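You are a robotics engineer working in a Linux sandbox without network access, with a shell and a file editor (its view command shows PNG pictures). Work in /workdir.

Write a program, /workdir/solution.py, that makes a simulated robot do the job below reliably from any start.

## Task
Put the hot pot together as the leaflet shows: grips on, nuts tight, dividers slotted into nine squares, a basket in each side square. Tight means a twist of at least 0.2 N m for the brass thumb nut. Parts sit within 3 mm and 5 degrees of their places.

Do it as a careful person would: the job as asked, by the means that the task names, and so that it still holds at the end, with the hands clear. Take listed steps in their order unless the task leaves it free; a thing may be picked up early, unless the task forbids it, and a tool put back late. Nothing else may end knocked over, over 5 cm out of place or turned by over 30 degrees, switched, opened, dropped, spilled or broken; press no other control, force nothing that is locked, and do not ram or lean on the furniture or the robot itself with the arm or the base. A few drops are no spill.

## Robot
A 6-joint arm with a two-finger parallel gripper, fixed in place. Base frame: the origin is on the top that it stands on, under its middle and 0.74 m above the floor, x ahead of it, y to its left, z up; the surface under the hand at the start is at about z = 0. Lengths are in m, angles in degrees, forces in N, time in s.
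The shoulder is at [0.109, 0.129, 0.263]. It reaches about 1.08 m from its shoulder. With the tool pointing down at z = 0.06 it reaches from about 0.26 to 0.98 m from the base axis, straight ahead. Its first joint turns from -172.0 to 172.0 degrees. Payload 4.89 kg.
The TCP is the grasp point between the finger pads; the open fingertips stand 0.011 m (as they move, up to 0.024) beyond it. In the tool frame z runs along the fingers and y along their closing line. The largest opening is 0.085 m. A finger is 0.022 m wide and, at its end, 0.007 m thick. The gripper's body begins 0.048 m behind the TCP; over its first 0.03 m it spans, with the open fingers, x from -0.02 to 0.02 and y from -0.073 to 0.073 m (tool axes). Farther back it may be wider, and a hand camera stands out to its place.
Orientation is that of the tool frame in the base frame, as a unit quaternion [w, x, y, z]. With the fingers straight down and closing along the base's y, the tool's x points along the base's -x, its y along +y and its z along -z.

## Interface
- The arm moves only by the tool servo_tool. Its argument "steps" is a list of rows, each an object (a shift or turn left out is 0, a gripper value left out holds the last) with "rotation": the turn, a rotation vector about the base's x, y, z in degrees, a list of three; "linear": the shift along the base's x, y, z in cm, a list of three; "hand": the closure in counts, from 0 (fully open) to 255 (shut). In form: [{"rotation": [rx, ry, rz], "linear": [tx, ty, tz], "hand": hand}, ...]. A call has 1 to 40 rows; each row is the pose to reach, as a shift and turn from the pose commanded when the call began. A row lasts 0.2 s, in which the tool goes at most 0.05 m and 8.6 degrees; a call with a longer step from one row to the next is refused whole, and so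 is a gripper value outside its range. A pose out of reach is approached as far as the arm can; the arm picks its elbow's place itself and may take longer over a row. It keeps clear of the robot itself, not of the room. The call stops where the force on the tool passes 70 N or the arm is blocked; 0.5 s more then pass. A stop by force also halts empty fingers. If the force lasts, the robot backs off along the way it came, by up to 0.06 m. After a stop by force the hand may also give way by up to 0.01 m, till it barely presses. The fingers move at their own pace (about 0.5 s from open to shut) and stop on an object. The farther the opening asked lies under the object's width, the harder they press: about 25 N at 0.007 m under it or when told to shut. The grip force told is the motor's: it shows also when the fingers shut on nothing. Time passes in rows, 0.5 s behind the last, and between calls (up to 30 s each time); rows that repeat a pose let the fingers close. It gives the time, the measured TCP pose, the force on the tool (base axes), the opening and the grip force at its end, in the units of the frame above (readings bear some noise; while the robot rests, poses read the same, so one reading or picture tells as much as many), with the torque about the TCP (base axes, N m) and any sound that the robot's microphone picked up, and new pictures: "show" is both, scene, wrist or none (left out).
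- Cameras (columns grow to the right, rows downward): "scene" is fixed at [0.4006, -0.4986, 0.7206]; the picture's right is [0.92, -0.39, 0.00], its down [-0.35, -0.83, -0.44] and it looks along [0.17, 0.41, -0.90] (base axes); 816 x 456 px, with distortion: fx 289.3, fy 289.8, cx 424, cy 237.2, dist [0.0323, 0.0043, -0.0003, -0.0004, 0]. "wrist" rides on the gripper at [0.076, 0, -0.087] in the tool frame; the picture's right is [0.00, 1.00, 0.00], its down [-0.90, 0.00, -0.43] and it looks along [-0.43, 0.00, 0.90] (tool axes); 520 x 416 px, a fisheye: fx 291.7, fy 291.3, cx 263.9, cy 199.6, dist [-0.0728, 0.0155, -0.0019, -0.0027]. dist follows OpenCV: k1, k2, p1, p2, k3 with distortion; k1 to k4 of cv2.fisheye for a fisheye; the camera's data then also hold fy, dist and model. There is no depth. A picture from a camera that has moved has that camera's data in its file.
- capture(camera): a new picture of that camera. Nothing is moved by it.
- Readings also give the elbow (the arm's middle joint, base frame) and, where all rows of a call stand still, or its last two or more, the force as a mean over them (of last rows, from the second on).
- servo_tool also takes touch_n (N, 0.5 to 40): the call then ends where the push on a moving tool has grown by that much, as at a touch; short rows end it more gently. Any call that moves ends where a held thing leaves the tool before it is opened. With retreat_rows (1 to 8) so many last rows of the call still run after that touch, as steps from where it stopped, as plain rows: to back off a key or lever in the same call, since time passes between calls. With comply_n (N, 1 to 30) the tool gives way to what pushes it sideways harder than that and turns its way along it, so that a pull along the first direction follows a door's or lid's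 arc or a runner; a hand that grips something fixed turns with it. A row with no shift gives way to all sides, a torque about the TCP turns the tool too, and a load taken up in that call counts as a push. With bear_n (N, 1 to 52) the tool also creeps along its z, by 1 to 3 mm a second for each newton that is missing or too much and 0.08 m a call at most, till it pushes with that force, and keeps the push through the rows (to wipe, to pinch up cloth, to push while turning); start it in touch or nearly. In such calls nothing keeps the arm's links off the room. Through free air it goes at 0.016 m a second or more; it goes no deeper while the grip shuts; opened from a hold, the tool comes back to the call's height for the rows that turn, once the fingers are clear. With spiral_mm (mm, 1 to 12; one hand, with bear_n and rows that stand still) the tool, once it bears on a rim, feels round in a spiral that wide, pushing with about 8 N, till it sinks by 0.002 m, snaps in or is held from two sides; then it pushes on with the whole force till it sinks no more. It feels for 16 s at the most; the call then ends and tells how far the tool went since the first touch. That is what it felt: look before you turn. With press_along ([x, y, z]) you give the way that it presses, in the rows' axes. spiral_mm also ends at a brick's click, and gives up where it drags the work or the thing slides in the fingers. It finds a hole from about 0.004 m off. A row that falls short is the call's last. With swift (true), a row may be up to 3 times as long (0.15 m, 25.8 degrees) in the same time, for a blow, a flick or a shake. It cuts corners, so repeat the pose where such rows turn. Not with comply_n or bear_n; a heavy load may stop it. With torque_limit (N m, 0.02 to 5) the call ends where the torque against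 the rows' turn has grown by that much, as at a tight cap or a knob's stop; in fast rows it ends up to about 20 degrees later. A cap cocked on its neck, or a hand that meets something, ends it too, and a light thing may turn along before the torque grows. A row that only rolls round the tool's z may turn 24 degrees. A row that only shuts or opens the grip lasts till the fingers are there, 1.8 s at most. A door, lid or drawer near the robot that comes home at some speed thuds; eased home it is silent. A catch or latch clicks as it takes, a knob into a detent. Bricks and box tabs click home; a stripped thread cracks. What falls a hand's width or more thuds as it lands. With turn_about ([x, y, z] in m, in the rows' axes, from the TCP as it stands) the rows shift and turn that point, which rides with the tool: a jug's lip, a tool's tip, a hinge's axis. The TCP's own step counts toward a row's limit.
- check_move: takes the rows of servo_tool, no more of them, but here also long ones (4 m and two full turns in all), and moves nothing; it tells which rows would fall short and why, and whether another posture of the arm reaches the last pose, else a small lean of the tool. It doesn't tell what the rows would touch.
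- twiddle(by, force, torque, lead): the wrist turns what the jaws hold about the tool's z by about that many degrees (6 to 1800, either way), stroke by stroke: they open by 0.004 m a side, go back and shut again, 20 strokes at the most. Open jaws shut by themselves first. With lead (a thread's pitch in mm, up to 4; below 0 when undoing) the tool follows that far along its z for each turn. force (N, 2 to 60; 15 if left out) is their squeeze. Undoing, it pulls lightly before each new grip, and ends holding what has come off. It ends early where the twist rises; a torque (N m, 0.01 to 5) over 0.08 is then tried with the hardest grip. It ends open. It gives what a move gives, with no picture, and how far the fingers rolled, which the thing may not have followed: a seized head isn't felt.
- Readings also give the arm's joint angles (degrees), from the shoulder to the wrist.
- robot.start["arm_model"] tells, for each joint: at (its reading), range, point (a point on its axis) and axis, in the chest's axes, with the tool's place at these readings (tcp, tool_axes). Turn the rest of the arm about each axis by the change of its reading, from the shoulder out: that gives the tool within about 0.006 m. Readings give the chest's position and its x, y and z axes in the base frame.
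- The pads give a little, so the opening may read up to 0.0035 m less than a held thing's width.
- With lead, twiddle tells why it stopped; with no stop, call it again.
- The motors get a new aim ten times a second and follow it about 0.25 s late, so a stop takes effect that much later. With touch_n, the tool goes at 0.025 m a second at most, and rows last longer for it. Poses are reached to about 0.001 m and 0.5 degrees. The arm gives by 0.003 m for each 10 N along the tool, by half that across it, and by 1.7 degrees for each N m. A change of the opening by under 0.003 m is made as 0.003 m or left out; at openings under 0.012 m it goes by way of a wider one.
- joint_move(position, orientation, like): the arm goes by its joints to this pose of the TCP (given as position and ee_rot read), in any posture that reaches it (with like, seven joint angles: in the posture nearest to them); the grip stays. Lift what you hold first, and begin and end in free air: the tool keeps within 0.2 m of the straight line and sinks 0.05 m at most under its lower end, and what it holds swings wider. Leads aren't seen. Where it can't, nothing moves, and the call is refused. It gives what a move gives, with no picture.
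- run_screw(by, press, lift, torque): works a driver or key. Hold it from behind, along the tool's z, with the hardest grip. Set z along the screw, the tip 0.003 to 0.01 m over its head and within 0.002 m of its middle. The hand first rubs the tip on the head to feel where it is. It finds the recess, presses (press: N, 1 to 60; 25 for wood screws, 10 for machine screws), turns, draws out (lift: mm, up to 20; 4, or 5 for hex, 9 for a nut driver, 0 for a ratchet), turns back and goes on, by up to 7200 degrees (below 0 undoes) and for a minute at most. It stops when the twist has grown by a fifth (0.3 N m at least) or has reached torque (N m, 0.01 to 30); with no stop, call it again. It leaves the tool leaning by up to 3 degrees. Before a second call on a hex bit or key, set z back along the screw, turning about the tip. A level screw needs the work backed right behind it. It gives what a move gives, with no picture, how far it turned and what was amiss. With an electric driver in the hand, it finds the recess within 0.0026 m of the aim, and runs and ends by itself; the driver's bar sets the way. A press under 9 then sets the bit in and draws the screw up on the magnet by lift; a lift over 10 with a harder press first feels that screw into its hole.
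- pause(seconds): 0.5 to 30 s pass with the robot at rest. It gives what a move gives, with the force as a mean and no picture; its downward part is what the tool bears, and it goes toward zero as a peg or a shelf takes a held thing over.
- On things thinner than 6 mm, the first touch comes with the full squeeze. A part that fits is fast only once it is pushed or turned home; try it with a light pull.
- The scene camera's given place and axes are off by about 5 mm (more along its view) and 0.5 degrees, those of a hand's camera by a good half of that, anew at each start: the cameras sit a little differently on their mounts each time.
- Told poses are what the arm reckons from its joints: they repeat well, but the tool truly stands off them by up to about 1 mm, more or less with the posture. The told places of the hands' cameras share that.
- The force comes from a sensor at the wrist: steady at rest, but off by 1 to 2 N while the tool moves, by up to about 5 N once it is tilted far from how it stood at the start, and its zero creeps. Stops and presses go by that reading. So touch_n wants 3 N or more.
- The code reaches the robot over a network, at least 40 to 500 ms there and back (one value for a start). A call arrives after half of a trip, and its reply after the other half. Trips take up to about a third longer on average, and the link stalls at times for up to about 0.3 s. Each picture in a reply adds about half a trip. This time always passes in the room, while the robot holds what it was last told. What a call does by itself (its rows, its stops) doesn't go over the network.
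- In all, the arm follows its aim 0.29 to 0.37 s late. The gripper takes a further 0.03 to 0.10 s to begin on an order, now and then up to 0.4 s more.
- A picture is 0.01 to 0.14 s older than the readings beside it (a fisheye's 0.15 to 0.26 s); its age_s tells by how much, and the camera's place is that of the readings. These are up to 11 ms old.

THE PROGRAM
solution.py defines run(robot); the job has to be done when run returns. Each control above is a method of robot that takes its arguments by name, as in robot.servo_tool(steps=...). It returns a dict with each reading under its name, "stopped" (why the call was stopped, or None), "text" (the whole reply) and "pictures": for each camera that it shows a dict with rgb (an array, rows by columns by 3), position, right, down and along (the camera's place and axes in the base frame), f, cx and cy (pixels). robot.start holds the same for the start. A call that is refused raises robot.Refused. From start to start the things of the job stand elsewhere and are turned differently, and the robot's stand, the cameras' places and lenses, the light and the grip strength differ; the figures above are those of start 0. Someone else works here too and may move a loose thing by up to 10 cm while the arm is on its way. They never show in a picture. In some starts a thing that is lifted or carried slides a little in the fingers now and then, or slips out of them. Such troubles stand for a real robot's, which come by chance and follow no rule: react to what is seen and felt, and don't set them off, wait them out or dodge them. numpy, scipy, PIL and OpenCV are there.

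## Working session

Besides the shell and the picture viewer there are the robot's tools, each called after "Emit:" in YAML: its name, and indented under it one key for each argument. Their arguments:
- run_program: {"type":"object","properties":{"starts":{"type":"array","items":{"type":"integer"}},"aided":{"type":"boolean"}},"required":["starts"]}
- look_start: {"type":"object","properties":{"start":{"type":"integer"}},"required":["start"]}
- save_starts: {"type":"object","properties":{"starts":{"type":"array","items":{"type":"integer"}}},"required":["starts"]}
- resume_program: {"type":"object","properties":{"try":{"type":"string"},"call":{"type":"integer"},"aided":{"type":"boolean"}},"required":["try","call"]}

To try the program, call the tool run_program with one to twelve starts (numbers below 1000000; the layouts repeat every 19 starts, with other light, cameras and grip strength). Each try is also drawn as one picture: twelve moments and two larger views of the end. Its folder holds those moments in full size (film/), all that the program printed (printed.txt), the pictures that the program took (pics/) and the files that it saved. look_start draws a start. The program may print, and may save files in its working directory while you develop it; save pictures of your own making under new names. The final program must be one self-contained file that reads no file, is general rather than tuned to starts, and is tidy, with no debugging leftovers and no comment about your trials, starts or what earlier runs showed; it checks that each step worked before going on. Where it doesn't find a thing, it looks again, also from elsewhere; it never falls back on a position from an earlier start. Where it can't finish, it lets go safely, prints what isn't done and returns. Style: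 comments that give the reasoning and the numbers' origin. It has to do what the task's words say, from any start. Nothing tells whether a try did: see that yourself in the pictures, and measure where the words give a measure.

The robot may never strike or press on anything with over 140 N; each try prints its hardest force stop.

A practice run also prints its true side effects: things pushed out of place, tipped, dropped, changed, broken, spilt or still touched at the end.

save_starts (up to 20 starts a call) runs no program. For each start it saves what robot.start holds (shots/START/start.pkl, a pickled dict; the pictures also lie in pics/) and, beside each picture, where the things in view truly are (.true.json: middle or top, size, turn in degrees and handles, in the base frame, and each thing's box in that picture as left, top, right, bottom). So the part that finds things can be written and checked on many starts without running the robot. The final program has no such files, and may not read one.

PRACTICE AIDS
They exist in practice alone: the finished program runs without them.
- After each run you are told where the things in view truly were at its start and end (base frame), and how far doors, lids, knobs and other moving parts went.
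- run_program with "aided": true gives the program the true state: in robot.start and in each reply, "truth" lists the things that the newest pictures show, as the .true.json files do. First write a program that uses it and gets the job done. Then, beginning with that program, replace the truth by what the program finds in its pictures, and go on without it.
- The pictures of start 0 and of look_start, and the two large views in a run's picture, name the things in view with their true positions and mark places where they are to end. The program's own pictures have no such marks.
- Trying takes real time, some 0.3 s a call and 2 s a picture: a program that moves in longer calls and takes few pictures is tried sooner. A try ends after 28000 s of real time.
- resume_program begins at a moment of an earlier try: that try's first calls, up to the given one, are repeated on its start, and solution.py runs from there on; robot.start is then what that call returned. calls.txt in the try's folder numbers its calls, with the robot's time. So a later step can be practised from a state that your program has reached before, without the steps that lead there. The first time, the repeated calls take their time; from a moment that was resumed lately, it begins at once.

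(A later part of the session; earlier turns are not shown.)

```bash
cd /workdir/dev/src; cat 55_fallen.py
```

```text
# ---------------------------------------------------------------------------------- fallen parts
# A part that has slipped out of the fingers may lie anywhere and any way up.

TABLE = [block((0.0, 0.0), 0.0, 0.0, 0.0, 0.0, 5.0)]
COMPASS = heading(np.arange(0.0, 360.0, 22.5))[:, :2]


def in_sight(points, eye, blocks):
    """Whether nothing of these obstacles hides each point; the last 8 mm don't count."""
    steps = np.arange(0.008, 0.12, 0.002)[:, None, None]
    return (distance(points + steps * unit(eye - points), blocks) > 0).all(0)


def patches(view, kind):
    """The pixels of each patch that has this kind's colour."""
    mask = (view.looks[PATCHES[kind][0]] > 0.4) & view.free
    labels, _ = ndimage.label(ndimage.binary_closing(mask, iterations=2))
    found = [np.transpose(pixels[::-1]) for pixels in ndimage.value_indices(labels, ignore_value=0).values()]
    return [pixels for pixels in found if len(pixels) > 25]


def size_of(kind):
    return np.linalg.norm(BODIES[kind] - MIDDLES[kind] * UP, axis=1).max()


def crossings(views, kind, spot, reach, blocks):
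    """Points near a spot, and outside these obstacles, at which the lines of sight to such
    patches in two pictures meet; those with most of the colour round them first."""
    sights = [[(view.place, view.rays(pixels.mean(0))) for pixels in patches(view, kind)] for view in views]
    points = []
    for first, second in itertools.combinations(sights, 2):
        for (a, ray_a), (b, ray_b) in itertools.product(first, second):
            s, t = np.linalg.lstsq(np.column_stack([ray_a, -ray_b]), b - a, rcond=None)[0]
            point, gap = (a + s * ray_a + b + t * ray_b) / 2, np.linalg.norm(a + s * ray_a - b - t * ray_b)
            if gap < 0.015 and -0.01 < point[2] < 0.19 and apart(point, spot) < reach and distance(point, blocks) > 0:
                points.append(point)

    def colour(point):
        round_it = point + rings((0.003, 0.0), (0.007, 0.0))[None]
        return sum(np.nansum(view.read(view.looks[PATCHES[kind][0]], round_it)) for view in views)

    points.sort(key=colour, reverse=True)
    return [p for k, p in enumerate(points) if all(np.linalg.norm(p - q) > size_of(kind) for q in points[:k])]


def cup_shows(views, basket):
    """How speckled the pictures are where a basket's perforated cup would be."""
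    x, y, z = np.meshgrid(*[np.linspace(-0.016, 0.016, 5)] * 3)
    points = basket.point(np.stack([x, y, z + BASKET_RIM / 2], -1).reshape(25, 5, 3))
    greys = [np.log(view.rgb[..., 1] + 10.0) for view in views]
    specks = [view.read(cv2.blur(np.abs(grey - cv2.medianBlur(grey, 5)), (5, 5)), points)
              for view, grey in zip(views, greys)]
    return np.median(np.nan_to_num(specks), axis=(1, 2)).mean()


# The ways in which each part comes to lie, as turns about its y and x, and how far off those it is
# at times when it leans on something. A silhouette from above hardly tells a slight lean.
LIES = {"grip": ([(0, 0), (0, 90), (40, 0), (-40, 0)], (6.0, 10.0)),
        "nut": ([(0, 0), (0, 180), (0, 90), (0, -90)], (5.0, 5.0)),
        "basket": ([(0, 0), (0, 180), (0, 90), (0, -90), (0, 45), (0, -45)], (20.0, 20.0))}


def fit_body(views, kind, middle, blocks):
    """Turns and shifts a part till it rests on something and, in each picture, its coloured body
    reaches as far every way as the patch near `middle` does. Returns the part and the share of
    those reaches that fit."""
    seen = []
    for view in views:
        spot, reach = view.project(middle), view.focal[0] * size_of(kind) / np.linalg.norm(middle - view.place)
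        near = [(np.linalg.norm(pixels - spot, axis=1).min(), pixels) for pixels in patches(view, kind)]
        gap, pixels = min(near, key=lambda pair: pair[0], default=(math.inf, None))
        if gap < reach:
            pixels = pixels[np.linalg.norm(pixels - spot, axis=1) < 2 * reach]
            seen.append((view, (pixels @ COMPASS.T).max(0) + 0.5))
    if len(seen) < 2:
        return None, 0.0
    blocks = [b for b in blocks if distance(middle, [b]) < 0.11] + TABLE
    lies, leans = LIES[kind]

    def misses(part):
        body = part.point(BODIES[kind])
        miss = np.concatenate([(view.project(body) @ COMPASS.T).max(0) - reaches for view, reaches in seen])
        return miss - np.tanh(miss).mean()             # blur makes all patches a little too wide or narrow

    def costs(part, soft):
        # A patch is often too small, being partly hidden or in deep shade, but seldom too large.
        # A basket may also lie on its stem, which is not among its points.
        miss = misses(part) / soft
        resting = distance(part.skin, blocks).min() / (0.004 if kind == "basket" else 0.001) / soft
        return np.append(softened(miss) * np.where(miss < 0, 1.5, 1.0), 3.0 * softened(resting))

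    def settled(part):
        scale, state = spread(0.02, 0.02, 0.02, *leans, 0.0 if kind in ROUND_KINDS else 30.0), np.zeros(6)
        for soft in (4.0, 1.0):
            fitted = least_squares(lambda x: np.append(costs(part.nudged(x * scale), soft), 2.0 * softened(x / 2.0)), state,
                                   max_nfev=20)
            state = fitted.x
        part = part.nudged(state * scale)
        return 2 * fitted.cost - (1500.0 * cup_shows(views, part) if kind == "basket" else 0.0), part

    fits = []
    for lie in lies:
        turns = Rotation.from_euler("ZYX", [(yaw, *lie) for yaw in range(0, 180, 15)], degrees=True).as_matrix()
        fits.append(settled(min((centred(kind, middle, axes) for axes in turns),
                                key=lambda part: (softened(misses(part) / 4.0) ** 2).sum())))
    part = min(fits, key=lambda pair: pair[0])[1]
    note('body', part, part.tilt, len(seen), [(round(c), round(p.tilt)) for c, p in fits])  #DBG
    return part, (np.abs(misses(part)) < 2.0).sum() / (len(COMPASS) * max(3, len(seen)))


class Edges:
    """Where several pictures show edges, by their direction. A divider mirrors what is round it,
    so it has no colour to be known by."""
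    BINS = 12

    def __init__(self, views, known):
        self.views, self.maps = views, []
        for view in views:
            image = np.log(cv2.GaussianBlur(view.rgb, (0, 0), 0.8) + 20.0)
            image = np.stack([image.mean(-1), 2.0 * image @ np.float32(NOT_GREEN)], -1)
            slope_y, slope_x = np.gradient(image, axis=(0, 1))
            blind = cv2.dilate((~view.free).astype(np.uint8), np.ones((5, 5), np.uint8))
            for divider in known:
                rim = view.project(divider.point(DIVIDER_RIM[0])).round().astype(np.int32)
                cv2.polylines(blind, [rim], True, 1, 5)
            maps = []
            for c, s, _ in heading(np.arange(self.BINS) * 180.0 / self.BINS):
                clean = np.abs(slope_y * c - slope_x * s) - 1.5 * np.abs(slope_x * c + slope_y * s)
                strength = np.sqrt(ramp(clean.max(-1), 0.005, 0.09)) * (blind == 0)
                maps.append(cv2.GaussianBlur(strength.astype(np.float32), (0, 0), 0.8))
            self.maps.append(np.array(maps))

    def along(self, points, directions, exact=False, weights=None):
        """How plainly, in the mean over the pictures, an edge runs through each point that way."""
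        values = []
        for view, maps in zip(self.views, self.maps):
            pixels = view.project(points)
            turn = bearing(view.project(points + 0.001 * directions) - pixels)
            index = [np.round(turn * self.BINS / 180.0) % self.BINS, pixels[..., 1], pixels[..., 0]]
            values.append(ndimage.map_coordinates(maps, index, order=int(exact)))
        return np.average(values, 0, weights)

    def score(self, divider):
        return self.along(divider.point(DIVIDER_RIM[0]), DIVIDER_RIM[1] @ divider.axes.T, exact=True).mean()

    def strokes(self, view):
        """The lines of sight to both ends of each straight piece of edge in a picture."""
        images = (view.rgb.mean(-1) * 1.2, 128.0 + 3.0 * view.rgb @ NOT_GREEN)
        found = [cv2.createLineSegmentDetector().detect(np.clip(image, 0, 255).astype(np.uint8))[0] for image in images]
        ends = np.vstack([np.zeros((0, 1, 4)), *(lines for lines in found if lines is not None)]).reshape(-1, 2, 2)
        return view.rays(ends[np.linalg.norm(ends[:, 0] - ends[:, 1], axis=1) > 22])

    def lines(self, spot, reach, shunned):
        """The plainest straight edges in space near a spot and off the shunned obstacles, as (middle,
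        direction). The plane through a stroke in one picture cuts that through a stroke in another."""
        middles, directions = [], []
        for (a, rays_a), (b, rays_b) in itertools.permutations([(v.place, self.strokes(v)) for v in self.views], 2):
            normals = unit(np.cross(rays_b[:, 0], rays_b[:, 1]))
            facing = np.einsum("iek,jk->ije", rays_a, normals) + 1e-9
            ends = a + rays_a[:, None] * ((normals @ (b - a))[None, :, None] / facing)[..., None]
            middle, direction = ends.mean(2), unit(ends[:, :, 1] - ends[:, :, 0])
            sight = unit(middle - b)
            inside = np.einsum("ijk,jk->ij", sight, unit(rays_b.sum(1))) > (rays_b[:, 0] * rays_b[:, 1]).sum(1)
            good = (inside & (np.abs(direction[..., 2]) < 0.65) & (np.abs(middle[..., 2] - 0.06) < 0.07)
                    & (np.linalg.norm((middle - spot)[..., :2], axis=-1) < reach))
            middles.append(middle[good])
            directions.append(direction[good])
        middles, directions = np.vstack(middles), np.vstack(directions)
        steps = np.linspace(-0.06, 0.06, 13)[:, None, None]
        scores = self.along(middles + steps * directions, directions).mean(0) * (distance(middles, shunned) > 0.008)
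        lines = []
        while len(lines) < 40 and scores.max(initial=0.0) > 0.15:
            middle, direction = middles[scores.argmax()], directions[scores.argmax()]
            lines.append((middle, direction))
            scores[(np.linalg.norm(np.cross(middles - middle, direction), axis=1) < 0.005)
                   & (np.abs(directions @ direction) > 0.998)] = 0.0
        return lines

    def plate_on(self, middle, direction):
        """The divider that fits best with one of its long edges on this line."""
        side = unit(np.cross(UP, direction))
        c, s, _ = heading(np.arange(0.0, 360.0, 2.0)).T
        ups = c[:, None] * side + s[:, None] * np.cross(direction, side)
        ups = ups[middle[2] + DIVIDER_HEIGHT * ups[:, 2] > -0.006]
        steps = np.linspace(-0.07, 0.07, 15)[:, None, None]
        up = ups[self.along(middle + DIVIDER_HEIGHT * ups + steps * direction, direction).mean(0).argmax()]
        axes = np.column_stack([direction, np.cross(up, direction), up])
        places = middle + np.arange(-0.1, 0.1, 0.0015)[:, None] * direction
        scores = self.along(places[:, None] + DIVIDER_RIM[0] @ axes.T, DIVIDER_RIM[1] @ axes.T).mean(1)
        return Thing("divider", places[scores.argmax()], axes)

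    def settled(self, divider):
        scale = spread(0.002, 0.002, 0.002, 3.0, 1.0, 1.0)
        step = minimize(lambda x: -self.score(divider.nudged(x * scale)), np.zeros(6), method="Nelder-Mead",
                        options={"initial_simplex": np.vstack([np.zeros(6), np.eye(6)]), "xatol": 0.05, "maxfev": 250}).x
        return divider.nudged(step * scale)

    def slots(self, divider):
        """How plainly slots show in a divider's upper half, by the pictures that see its faces."""
        weights = [(unit(view.place - divider.middle) @ divider.axes[:, 1]) ** 4 + 1e-6 for view in self.views]

        def edges_at(*offsets):
            points = itertools.product(np.add.outer([SLOT_X, -SLOT_X], offsets).ravel(), [0.0], np.linspace(0.034, 0.054, 8))
            return self.along(divider.point(list(points)), divider.axes[:, 2], True, weights).mean()

        return edges_at(-0.0014, 0.0014) - edges_at(-0.009, 0.009)


def divider_rim():
    """Points round a divider, short of its chamfers, and the edge's direction at each."""
    x, z = DIVIDER_HALF, DIVIDER_HEIGHT
    edges = [((0.005 - x, 0, 0), (x - 0.005, 0, 0), 24), ((x, 0, 0.005), (x, 0, z - 0.005), 10),
             ((x - 0.005, 0, z), (0.005 - x, 0, z), 24), ((-x, 0, z - 0.005), (-x, 0, 0.005), 10)]
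    return (np.vstack([np.linspace(a, b, count) for a, b, count in edges]),
            np.vstack([np.tile(unit(np.subtract(b, a)), (count, 1)) for a, b, count in edges]))


DIVIDER_RIM = divider_rim()


def fit_plate(views, spot, reach, known, blocks, shunned):
    """The divider near a spot that is none of the known ones, with its slots towards its own z,
    and how plainly it shows. The leaflet has to be shunned, as its ruled lines would pass for one;
    so would the edges of the robot's plate, which therefore counts as 3 cm wider."""
    edges, plate = Edges(views, known), [[*STAND[0][:6], 0.03, 0.02]]
    shunned = shunned + plate

    def worth(divider):
        sunk = np.clip(-distance(divider.skin, blocks + TABLE + plate) - 0.003, 0.0, 0.005).mean()
        return edges.score(divider) - 100.0 * sunk

    rough = sorted((edges.plate_on(*line) for line in edges.lines(spot, reach, shunned)), key=worth)[-5:]
    if not rough:
        return None, 0.0
    best = max((edges.settled(divider) for divider in rough), key=worth)
    note('plate', best, best.tilt, [worth(d) for d in rough], worth(best), edges.slots(best), edges.slots(best.flipped()))  #DBG
    return max((best, best.flipped()), key=edges.slots), worth(best)
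```

```bash
cd /workdir/dev/src; cat 85_recover.py
```

```text
# ---------------------------------------------------------------------------------- recovering

MOST_LEAN = 63.0                               # of the tool, beyond which the wrist comes too low
X, Y = np.eye(3)[:2]
ROUND = heading(np.arange(0.0, 180.0, 15.0))

# Where a part that lies any way up can be pinched: (point, closing line, width, cost). Holds far
# from the middle cost more, since the part may pivot in them.
HOLDS = {"grip": [([x, 0.0, MIDDLES["grip"]], axis, width, 80.0 * abs(x)) for x in (0.0, 0.028, -0.028)
                  for axis, width in ((Y, 2 * GRIP_HALF[1]), (UP, GRIP_HEIGHT))]
         + [(MIDDLES["grip"] * UP, X, 2 * GRIP_HALF[0], 4.0)],
         "nut": [(MIDDLES["nut"] * UP, axis, 2 * NUT_RADIUS, 0.0) for axis in ROUND]
         + [(NUT_HEIGHT / 2 * UP, UP, NUT_HEIGHT, 3.0)],
         "basket": [(MIDDLES["basket"] * UP, axis, 2 * KNOB_RADIUS, 0.0) for axis in ROUND]
         + [(BASKET_RIM / 2 * UP, axis, 2 * BASKET_RADIUS, 6.0) for axis in ROUND],
         "divider": [([x, 0.0, z], axis, width, 50.0 * abs(x)) for x in (0.0, 0.05, -0.05, 0.07, -0.07, 0.09, -0.09)
                     for z, axis, width in ((DIVIDER_HEIGHT - 0.006, Y, 0.002), (0.006, Y, 0.002),
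                                            (DIVIDER_HEIGHT / 2, UP, DIVIDER_HEIGHT))]}

Pinch = collections.namedtuple("Pinch", "cost pose width opening held")


def turned(axis, angle):
    return Rotation.from_rotvec(np.radians(angle) * np.asarray(axis)).as_matrix()


def lean_of(axes):
    return np.degrees(np.arccos(np.clip(-axes[..., 2, 2], -1.0, 1.0)))


def pinches(part):
    """Ways to pinch a part from above or at a slant, deep between the pads or at their very tips.
    The pads may take a divider's faces askew, as it turns into line with them when lifted."""
    found = []
    for point, axis, width, cost in HOLDS[part.kind]:
        across = Y if abs(axis[0]) > 0.99 else unit(np.cross(axis, np.cross(X, axis)))
        skews = (0, 15, -15, 30, -30) if width < 0.003 else (0,)
        sides = (0.0,) if part.kind == "divider" else (0.0, 0.007, -0.007)
        for sign, turn, skew in itertools.product((1, -1), range(0, 360, 15), skews):
            opening = min(0.085, width + (0.010 if width == DIVIDER_HEIGHT else 0.015) + 0.0002 * abs(skew))
            own = turned(axis, turn) @ np.column_stack([across, sign * axis, np.cross(across, sign * axis)])
            axes = part.axes @ turned(X, skew) @ own
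            if lean_of(axes) > MOST_LEAN:
                continue
            for side, past in itertools.product(sides, (0.008, 0.005, 0.002)):
                on_pad = np.array([side, 0.0, finger_reach(width) - past])
                effort = cost + (lean_of(axes) / 35) ** 2 + abs(skew) / 15 + 150 * abs(side) + 400 * (0.008 - past)
                found.append(Pinch(effort, pose_of(part.point(point) - axes @ on_pad, axes), width, opening,
                                   Thing(part.kind, on_pad - point @ own, own.T)))
    return found


def corner_at(point, opening, yaw, pitch=0.0, roll=0.0):
    """The pose that has the lowest part of the fingertips (22 mm by 7 mm each) at a point."""
    pose = make_pose(point, yaw, pitch, roll)
    axes = tool_axes(pose)
    return shifted(pose, -axes @ [*(-np.sign(axes[2, :2].round(3)) * [0.011, opening / 2 + 0.007]), finger_reach(opening)])


def edge_pinches(divider):
    """A divider that lies flat stands only 2 mm proud. The pads' square ends ride up on so low an
    edge, but their corners bite; and as it may pivot on those, they have to take it at its middle.
    These poses have the corners level with its face."""
    found = []
    for x, turn, pitch in itertools.product((0.0, 0.008, -0.008), (0.0, 180.0), (-12, 12, -20, -30)):
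        point = divider.point([x, 0.0, MIDDLES["divider"]]) + 0.001 * UP
        pose = corner_at(point, DIVIDER_HEIGHT, bearing(divider.axes[:, 0]) + turn, pitch)
        found.append(Pinch(50.0 * abs(x) + abs(pitch + 12) / 100, pose, DIVIDER_HEIGHT, DIVIDER_HEIGHT + 0.008,
                           in_tool(divider, raised(pose, -0.002))))
    return found


def taps(part):
    """An opening, and poses just over a part from which fingertips set so can press on it. Two that
    stand apart keep a divider from turning."""
    yaw = bearing(part.axes[:, 0])
    if part.kind == "divider":
        return 0.03, [corner_at(part.point([x, 0.0, MIDDLES["divider"]]) + 0.005 * UP, 0.03, yaw + turn)
                      for x in (0.0, 0.025, -0.025, 0.05, -0.05, 0.07, -0.07) for turn in (90, -90, 0, 180)]
    top = part.skin[part.skin[:, 2] > part.skin[:, 2].max() - 0.003].mean(0)
    leans = ((0, 0), (-20, 0), (20, 0), (0, 20), (0, -20), (-40, 0), (0, 40), (0, -40))
    return 0.0, [corner_at(top + 0.006 * UP, 0.0, yaw + turn, *lean) for lean in leans for turn in range(0, 360, 20)]


def backed(poses, by):
    """Poses drawn back along their own fingers."""
    return shifted(poses, -by * tool_axes(poses)[..., 2])


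def gap_to(points, balls):
    return (np.linalg.norm(points[:, None] - balls[:, :3], axis=-1) - balls[:, 3]).min()


class Rescuer(Fitter):
    """Finds a part that has fallen or lies awkwardly, and stands it up on a free spot. Each time
    that it has let go of the part it looks at it anew, so it does not matter how the part settles."""
    misses = 0                     # tries at the part since the hand last had hold of it

    def look_around(self, target, away, tilts, yaw):
        """Pictures of a point from four sides, each at the first tilt that has it in plain sight.
        For sides that the arm can't get to, those between them stand in, and last the view from above."""
        views, blocks = [], self.details()
        for side, choice in [*itertools.product(yaw + np.array([0, 90, 180, 270, 315, 225, 135, 45]), [tilts]), (yaw, [0])]:
            eyes = [target + away * turned(heading(side + 90.0), -tilt) @ UP for tilt in choice]
            clear = [tilt for tilt, eye in zip(choice, eyes) if in_sight(target[None], eye, blocks)]
            with contextlib.suppress(NoWay):
                views.append(self.look_at(target, away, side + TURNS[:3 if any(choice) else None], clear or [min(choice)]))
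            if len(views) == 4:
                break
        return views

    def seen_near(self, views, kind, spot, reach):
        """Parts of a kind near a spot that are not where one is known to be, the plainest first."""
        if len(views) < 2:
            return []
        if kind == "divider":
            shunned = STAND + [b for thing in self.room for b in blocks_of(thing)]
            fits = [fit_plate(views, spot, reach, self.racked + self.fitted(kind), self.details(), shunned)]
        else:
            known = [part for part in self.parts if part.kind == kind] + self.fitted(kind)
            views = [view.without([part.point(BODIES[kind]) for part in known]) for view in views]
            fits = [fit_body(views, kind, point, self.details())
                    for point in crossings(views, kind, spot, reach, self.details())[:3]]
        note('near', [(part, share) for part, share in fits])  #DBG
        return [part for part, share in sorted(fits, key=lambda pair: -pair[1]) if share > 0.4]

    def measure_stray(self, views=()):
        """Looks at the stray from close by and at a slant; tells whether it is there."""
        kind, middle = self.stray.kind, self.stray.middle
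        yaw = bearing(self.stray.axes[:, 0])
        yaw += 90.0 * round(wrap(self.arm.pose[3] - yaw) / 90.0)
        close = self.look_around(middle, 0.2 if kind in ("grip", "nut") else 0.26, (40, 25, 10, 55), yaw)
        found = self.seen_near(close if len(close) > 2 else [*close, *views], kind, middle, 0.07)
        self.stray = found[0] if found else None
        return bool(found)

    def locate(self, kind, spot):
        """Looks for a stray part where it was last seen, then round a spot, then all over the table."""
        if self.stray and self.measure_stray():
            return
        for centre in [spot, *self.table_pieces()]:
            inward = min(1.0, 0.85 / apart(centre, SHOULDER))
            target = (SHOULDER + inward * (centre - SHOULDER)) * [1, 1, 0] + 0.08 * UP
            views = self.look_around(target, 0.29, (25, 10), self.arm.pose[3])
            for self.stray in self.seen_near(views, kind, target, 0.3):
                if self.measure_stray(views):
                    break
            if views:
                self.update_parts(views, target, 0.2)
            if self.stray:
                return
        raise Trouble(f"the {kind} is nowhere to be seen")

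    def table_round(self, centre, half, radius):
        """A coarse plan of the table, and for each cell the table's share within `radius` of it."""
        plan = Plan(self.overview, centre, half + radius, 0.0, 0.02)
        return plan, plan.mean_over(plan.share("table"), ring(0.0, radius), radius, 0.0)

    def free_spots(self, room):
        """Places well on the table that have this much room round them. The arm gets round a spot
        most easily at about 0.6 m from its first joint, and not too far right, where the pole is."""
        plan, table = self.table_round(self.pot.place, 0.4, room + 0.05)
        gaps, out = distance(plan.points, self.blocks(but=[self.stray]) + STAND), plan.points - SHOULDER
        awkward = (np.maximum(0.0, np.abs(np.linalg.norm(out[..., :2], axis=-1) - 0.6) - 0.1)
                   + 0.2 * ramp(bearing(out), -55.0, -100.0) + 0.1 * np.linalg.norm(plan.points - self.arm.point, axis=-1))
        worth = 1.0 + np.minimum(gaps, room + 0.06) - awkward
        return [place for _, place, _ in plan.peaks(lambda _: worth, [0.0], 0.0, 0.07, (table > 0.75) & (gaps > room))[:10]]

    def can_pinch(self, poses, opening, width, blocks):
        """For poses at which the jaws shut or open, the least gap on the hand's way there."""
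        gaps = np.minimum(*[clearance(poses, hand_balls(jaws), blocks) for jaws in (opening, width)])
        for way in (backed(poses, 0.015), *(raised(backed(poses, 0.03), lift) for lift in (0.0, 0.025, 0.05, 0.1))):
            free = gaps > 0
            if free.any():
                gaps[free] = np.minimum(gaps[free], clearance(way[free], hand_balls(opening), blocks))
        return gaps

    def lies_flat(self, part):
        floor = POT_FLOOR if apart(part.middle, self.pot.place) < RIM_RADIUS else 0.0
        return part.kind == "divider" and part.skin[:, 2].max() < floor + 0.005

    def laid_flat(self, divider):
        floor = POT_FLOOR if apart(divider.middle, self.pot.place) < RIM_RADIUS else 0.0
        x, y = heading(bearing(divider.axes[:, 0])), np.sign(divider.axes[2, 1]) * UP
        return centred("divider", np.array([*divider.middle[:2], floor + 0.001]), np.column_stack([x, y, np.cross(x, y)]))

    def free_pinches(self, part):
        """The pinches with which the hand gets to a part, the best first."""
        floor = block(part.place, 0.0, 0.0, 0.0, -0.001, 5.0)
        blocks = [b for b in self.details() if distance(part.middle, [b]) < 0.35]
        options = edge_pinches(part) if self.lies_flat(part) else pinches(part)
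        jaws, found = operator.attrgetter("width", "opening"), []
        for (width, opening), group in itertools.groupby(sorted(options, key=jaws), jaws):
            body = hand_balls(width)[hand_balls(width)[:, 2] < -0.03]
            group = [pinch for pinch in group if gap_to(pinch.held.skin, body) > 0.002]
            poses = np.array([pinch.pose for pinch in group]).reshape(-1, 6)
            gaps = self.can_pinch(poses, opening, width, blocks)
            over_floor = clearance(poses, hand_balls(width), [floor])
            found += [pinch._replace(cost=pinch.cost + 500.0 * max(0.0, 0.006 - gap))
                      for pinch, gap, over in zip(group, gaps, over_floor) if gap > 0.0005 and over > 0]
        return sorted(found, key=lambda pinch: pinch.cost)

    def table_pose(self, held, width, up, slack, spots):
        """The best pose for letting go of a part on the table, with `up` (in the tool's axes)
        within `slack` of upright; or None. A nut or basket that is laid on its side has to leave
        room for the hand to lean in from its top."""
        lean = math.degrees(math.acos(np.clip(-up[2], -1.0, 1.0)))
        opening, blocks = min(0.085, width + 0.012), self.blocks(but=[self.stray])
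        for eased in np.linspace(0.0, min(slack, lean), 4):
            if lean - eased > MOST_LEAN:
                continue
            upward = turned(unit(np.cross(UP, up) + 1e-9), eased) @ up
            balls, skin = hand_balls(opening), held.skin
            height = max(-(skin @ upward).min(), (balls[:, 3] - balls[:, :3] @ upward).max() - 0.002)
            if height + (skin @ upward).min() > 0.005:
                continue           # the hand would meet the table first, and the part would fall
            leans = np.degrees([math.asin(-upward[0]), math.atan2(-upward[1], -upward[2])])
            for spot in spots:
                poses = np.array([make_pose(height * UP, yaw, *leans) for yaw in np.arange(0.0, 360.0, 20.0)])
                poses[:, :2] = (spot - tool_axes(poses) @ skin.mean(0))[:, :2]
                gaps = np.minimum(self.can_pinch(poses, opening, width, blocks), posture(poses)[0] / 2)
                if held.kind in ROUND_KINDS and abs(up @ held.axes[:, 2]) < 0.5:
                    tops = bearing(tool_axes(poses) @ held.axes[:, 2])
                    next_poses = np.array([make_pose(spot + 0.03 * UP, yaw, -45.0) for yaw in tops])
                    gaps = np.minimum(gaps, clearance(next_poses, balls, blocks))
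                if gaps.max() > 0.003:
                    return poses[np.argmax(np.minimum(gaps, 0.015) - 0.002 * self.turning(poses) - (gaps <= 0.003))]
        return None

    def rim_places(self):
        """Where a divider can lie across the pot's rim, either face up, with its top edge standing
        17 mm out over it, so that the hand can take it by its faces and stand it up. Those that
        the hand gets at in the most ways come first."""
        rated = []
        for turn in (90, -90, 105, -105, 75, -75, 120, -120, 60, -60):     # clear of the nuts
            out = heading(self.pot.yaw + turn)
            pair = [Thing("divider", self.pot.place + 0.075 * out + (RIM_TOP + 0.001) * UP,
                          np.column_stack([side * np.cross(UP, out), side * UP, out])) for side in (1, -1)]
            ways = sum(pinch.held.axes[2, 2] < -0.7 for pinch in self.free_pinches(pair[0]))
            if ways:
                rated.append((min(ways, 12), pair))
        return [place for _, pair in sorted(rated, key=lambda entry: -entry[0]) for place in pair]

    def plan_move(self, part, skip):
        """A pinch and a pose at which to let go that bring a part nearer to standing upright: at
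        once if that can be done; else by way of its side (a nut) or of the pot's rim (a divider);
        else just out into the open; or None. The `skip` best pinches have failed before."""
        spots = self.free_spots(0.12 if part.kind == "divider" else 0.06)
        options = self.free_pinches(part)

        def on_table(up, slack):
            return lambda pinch: self.table_pose(pinch.held, pinch.width, up(pinch.held.axes), slack, spots)

        def on_rim(pinch):
            poses = np.array([tool_pose(pinch.held, place) for place in rim]).reshape(-1, 6)
            poses = poses[lean_of(tool_axes(poses)) < MOST_LEAN]
            free = self.can_pinch(poses, pinch.opening, pinch.width, self.details()) > 0.0005
            return poses[free][0] if free.any() and pinch.width > 0.003 else None

        def nearer(axis):
            return -axis * np.sign(axis[2] + 1e-9)

        def gets_there(pinch, goal):
            over, carrying = raised(backed(pinch.pose, 0.03), 0.1), np.vstack([hand_balls(pinch.width), load_balls(pinch.held)])
            return (self.way(self.arm.pose, over, hand_balls(pinch.opening)) is not None
                    and self.way(raised(pinch.pose, 0.09), raised(goal, 0.075), carrying) is not None)

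        if part.kind == "divider":
            stages = [on_table(lambda axes: axes[:, 2], 0.0), on_rim, on_table(lambda axes: nearer(axes[:, 1]), 55.0)]
        elif part.kind == "grip":
            stages = [on_table(lambda axes: nearer(axes[:, 2]), 48.0)]
        else:
            stages = [on_table(lambda axes: axes[:, 2], 15.0),
                      on_table(lambda axes: unit(axes[2, 2] * axes[:, 2] - UP + 1e-9), 12.0),
                      on_table(lambda axes: -axes[:, 2], 15.0)]
        for stage in stages:
            rim = self.rim_places() if stage is on_rim else []
            tried, plans = set(), []
            for pinch in options:
                key = (pinch.width, *pinch.held.axes.round(2).ravel())
                goal = None if key in tried else stage(pinch)
                if goal is None:
                    continue
                tried.add(key)
                if gets_there(pinch, goal):
                    plans.append((pinch.cost + (lean_of(tool_axes(goal)) / 35) ** 2, pinch, goal))
                if len(plans) > 5 + skip:
                    break
            if plans:
                note('stage', stages.index(stage), len(options), len(plans))  #DBG
                return sorted(plans, key=lambda plan: plan[0])[skip % len(plans)][1:]
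        return None

    def reach_in(self, pose):
        """Goes to just behind a pose among the pot's or the rack's pieces, coming from above."""
        near = backed(pose, 0.03)
        self.travel([raised(near, lift) for lift in (0.05, 0.075, 0.1, 0.13)])
        if self.arm.feel(near, 6.0, pace=0.005):
            raise Trouble("the hand met something on its way down")
        self.arm.settle_on(near)

    def lift_out(self):
        """Lifts what is held, first 2 cm the way in which it comes free most easily."""
        start, blocks = self.arm.pose, self.details() + TABLE
        skin = self.load(self.held).skin

        def ease(step):
            way = np.array([step / 3, step, step + 0.02 * UP, step + 0.04 * UP, step + 0.07 * UP])
            hand = clearance(shifted(start, way), hand_balls(self.width), blocks)
            load = distance(skin + way[:, None], blocks).min(1)
            return np.minimum(hand, 0.003).sum() + np.minimum(load, 0.003).sum() + 0.1 * step[2]

        step = max([0.02 * UP, *rings((0.012, 0.016), (0.018, 0.008))[::2]], key=ease)
        note('lift', step * 1e3)  #DBG
        if self.arm.feel(shifted(start, step), 15.0) or self.arm.feel(shifted(start, step + 0.07 * UP), 15.0, pace=0.005):
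            self.arm.feel(start, 8.0)
            kind, self.held = self.held.kind, None
            raise Trouble(f"the {kind} is caught on something")

    def pinch(self, pinch, flat):
        self.arm.jaws(pinch.opening)
        self.reach_in(pinch.pose)
        self.arm.feel(pinch.pose, 6.0)
        if np.linalg.norm(self.arm.point - pinch.pose[:3]) > 0.004:
            raise Trouble("the fingers met something short of the part")
        if flat:
            # The corners find the level of what it lies on. They swing down by 2 mm as they close
            # in, and would jam there under the squeeze, so the hand first comes up by as much.
            self.arm.feel(raised(pinch.pose, -0.008), 3.0, pace=0.001)
            self.arm.servo([{"linear": [0.0, 0.0, 0.2]}] * 3)
        note('pinch', pinch.pose, pinch.width, pinch.held.place * 1e3)  #DBG
        if not self.arm.shut_on(pinch.width, over=0.008):
            raise Trouble(f"the jaws shut to {self.arm.opening * 1000:.1f} mm, which is no {pinch.held.kind}")
        self.width, self.held = pinch.width, pinch.held
        self.lift_out()
        self.stray = self.lost = None

    def room_round(self, divider):
        """The gap that the hand would keep on pinching the edges of a divider laid flat here."""
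        options = edge_pinches(self.laid_flat(divider))
        poses = np.array([pinch.pose for pinch in options if pinch.cost < 0.3])
        return self.can_pinch(poses, options[0].opening, options[0].width, self.details()).max()

    def in_the_open(self, part, blocks):
        """Whether a part that lies here leaves the hand room to spare."""
        if part.kind == "divider":
            return distance(self.laid_flat(part).skin, blocks).min() > 0.005 and self.room_round(part) > 0.02
        standing = [b for b in blocks if b[5] > part.skin[:, 2].min() + 0.003]
        column = part.middle * [1, 1, 0] + np.outer([0.01, LUG_TOP], UP)
        return distance(column, standing + STAND).min() > 0.055 and 0.35 < apart(part.middle, SHOULDER) < 0.9

    def drags(self, part):
        """Ways to slide a part into the open, the shortest first, as (opening, pose, shifts): first
        along itself, if need be, and then straight. It may graze things on the way."""
        blocks = [b for b in self.details() if distance(part.middle, [b]) < 0.45]
        opening, poses = taps(part)
        poses = np.array(poses)[self.can_pinch(np.array(poses), opening, opening, blocks) > 0.002]
        plan, table = self.table_round(part.middle, 0.18, 0.06)
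        ground = (table > 0.4) | (np.linalg.norm(plan.points - self.pot.place, axis=-1) < RIM_RADIUS / 2)
        least, lengthwise = min(0.0, distance(part.skin, blocks).min()) - 0.002, heading(bearing(part.axes[:, 0]))
        for way in sorted((plan.points[ground] - part.middle) * [1, 1, 0], key=np.linalg.norm):
            if np.linalg.norm(way) < 0.025 or not self.in_the_open(Thing(part.kind, part.place + way, part.axes), blocks):
                continue
            for corner in (way / 2, *np.outer([0.03, -0.03, 0.07, -0.07, 0.12, -0.12], lengthwise)):
                shifts = np.vstack([np.linspace(0.0, corner, 18), np.linspace(corner, way, 18)])
                if distance(part.skin + shifts[:, None], blocks).min() > least:
                    yield from ((opening, pose, shifts) for pose in poses
                                if self.can_pinch(shifted(pose, shifts), opening, opening, blocks).min() > 0.002)

    def drag(self, part):
        """Slides a part under the pads, which hold better on it than it does on the table; tells
        whether there was a way to do that."""
        for opening, pose, shifts in itertools.islice(self.drags(part), 6):
            self.arm.jaws(opening)
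            with contextlib.suppress(NoWay):
                self.reach_in(pose)
                self.arm.feel(raised(pose, -0.01), 4.0)
                self.stray.place += shifts[-1]
                self.arm.servo(self.arm.rows_to(shifted(self.arm.pose, shifts)), bear_n=10.0, press_along=[0, 0, -1])
                note('dragged', shifts[17] * 1e3, shifts[-1] * 1e3, self.arm.pose, self.arm.reading['ft_force'])  #DBG
                self.arm.straight(raised(self.arm.pose, 0.005))
                self.back_off()
                return True
        return False

    def set_down(self, goal):
        """Feels the held part down till it stands, and loosens the jaws."""
        self.travel([raised(goal, lift) for lift in (0.05, 0.075, 0.1)])
        self.arm.settle_on(raised(goal, 0.02))
        self.press_down(goal[2], 4.0)
        note('set down', self.arm.pose, (self.arm.point[2] - goal[2]) * 1e3)  #DBG
        self.stray, self.held = self.load(self.held), None
        self.lost = self.stray.middle
        self.arm.straight(raised(self.arm.pose, 0.001))
        self.arm.jaws(min(0.085, self.width + 0.012))

    def back_off(self):
        """Loosens the jaws and, from among the things, draws the hand back along its fingers and up."""
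        self.held = None
        if self.arm.opening < 0.08:
            self.arm.jaws(max(0.014, self.arm.opening + 0.005))
        if self.arm.point[2] < OVER_PARTS:
            self.arm.feel(backed(self.arm.pose, 0.03), 15.0, pace=0.005)
            self.arm.straight(from_polar(above(to_polar(self.arm.pose), self.arm.point[2] + 0.08)[None])[0])

    def take_anew(self):
        """Shifts the loose jaws along a divider that stands on the table, to hold it as usual; its
        end then shows right under the camera."""
        divider = upright("divider", self.stray.middle * [1, 1, 0], self.stray.yaw)
        turn = 0 if abs(wrap(self.arm.pose[3] - divider.yaw)) < 90 else 180
        grasp = Grasp(divider, turn, -25, 0.002, 0.014, 0.0)
        self.arm.straight(grasp.pose)
        self.close_on(grasp)
        self.stray = self.lost = None
        shift, plain = divider_shift(self.arm.look(), self.load(self.held), (near_end(divider, self.arm.axes),))
        note('anew', shift * 1e3, plain)  #DBG
        if plain > 0.3:
            self.held = self.held.moved(np.array([shift, 0, 0, 0, 0, 0]))
        self.arm.straight(raised(self.arm.pose, 0.11))

    def put_aside(self):
        """Stands the held part on a free spot, from where it can be taken anew."""
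        kind = self.held.kind
        goal = self.table_pose(self.held, self.width, self.held.axes[:, 2], 0.0 if kind == "divider" else 15.0,
                               self.free_spots(0.12 if kind == "divider" else 0.06))
        if goal is None:
            raise Trouble(f"there is no free spot for the {kind}")
        self.set_down(goal)

    def make_room(self):
        """A divider that has fallen in beside the first one leaves the fingers no room. That one
        then goes back into the rack for the time being; tells whether this was the case."""
        stray = self.stray
        if len(self.fitted("divider")) != 1 or apart(stray.middle, self.pot.place) > RIM_RADIUS:
            return False
        choices = [Grasp(divider, 0, self.emptied.pitch, 0.002, 0.012, 0.0) for divider in self.filled[-1].on(self.pot)]
        self.arm.jaws(0.012)
        self.close_on(choices[self.travel([raised(grasp.pose, HOVER) for grasp in choices])])
        self.filled.pop()
        self.arm.feel(raised(self.arm.pose, 0.11), 15.0, pace=0.004)
        self.set_down(self.emptied.pose)
        self.racked.append(self.stray)
        self.stray, self.lost = stray, stray.middle
        self.back_off()
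        return True

    def seat_under(self, part, seats):
        """The one of these seats on which a part sits properly, if any."""
        for seat in seats:
            off = min(np.linalg.norm(part.place - place.place) + 0.0005 * part.tilt
                      + (0.0 if part.kind in ROUND_KINDS else 0.001 * abs(wrap(part.yaw - place.yaw)))
                      for place in seat.on(self.pot))
            if off < 0.01 and self.sits(seat, lambda: self.look_at(part.middle, 0.2)):
                return seat
        return None

    def stands_ready(self, part, seats):
        """Whether a part stands so that it can be fetched as usual; if so, it is listed for that."""
        if part.kind == "divider":
            along, across, _ = np.abs((part.middle - self.rack.place) @ self.rack.axes)
            high = abs(part.middle[2] + DIVIDER_HEIGHT / 2 - RACK_TOP)
            return part.tilt < 7 and high < 0.003 and along < 0.03 and across < 0.07
        standing = upright(part.kind, part.place * [1, 1, 0], part.yaw)
        if part.tilt < 10 and abs(part.place[2]) < 0.003 and self.best_grasp(
                [standing], seats[0].on(self.pot), lambda _: self.blocks(but=[self.stray])):
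            self.parts.append(standing)
            return True
        return False

    def recover(self, seats):
        """Finds the lost part and, unless it is fine where it lies, moves it once. Returns the seat
        that it turns out to sit on, if any. A divider that is stood up stays in the hand."""
        kind = seats[0].kind
        self.arm.jaws(0.085)
        self.look_into_pot(self.arm.pose[3])
        self.locate(kind, self.lost)
        part, self.lost = self.stray, self.stray.middle
        if (kind == "grip" and part.tilt > 90) or (kind == "divider" and not seats[0].slots_up):
            part = part.flipped()
        note('located', part, part.tilt)  #DBG
        seat = self.seat_under(part, seats)
        if seat:
            return seat
        if self.stands_ready(part, seats):
            self.stray = self.lost = None
            return None
        flat, skip = self.lies_flat(part), self.misses
        self.misses += 1           # till a pinch holds
        if flat:
            part = self.laid_flat(part)
        if not (self.racked or self.fitted("divider")) and self.rack and apart(part.middle, self.rack.place) < 0.3:
            self.find_dividers()
        # What a divider lies against may have been moved by its fall, so the hand wants room to spare.
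        cramped = kind == "divider" and (self.room_round(part) < 0.012 if flat else part.middle[2] < 0.016 and skip % 2 == 0)
        if (cramped or (skip == 2 and not flat)) and self.drag(part):
            return None
        plan = self.plan_move(part, skip)
        if not plan:
            if self.drag(part) or self.make_room():
                return None
            raise Trouble(f"the hand cannot get at the {kind} where it lies")
        pinch, goal = plan
        self.pinch(pinch, flat)
        self.misses = 0
        self.set_down(goal)
        self.move_on()
        return None

    def move_on(self):
        """After setting a part down: a divider that stands would fall, so the hand stays on it."""
        if self.stray.kind == "divider" and self.stray.tilt < 5:
            self.take_anew()
        else:
            self.back_off()
```

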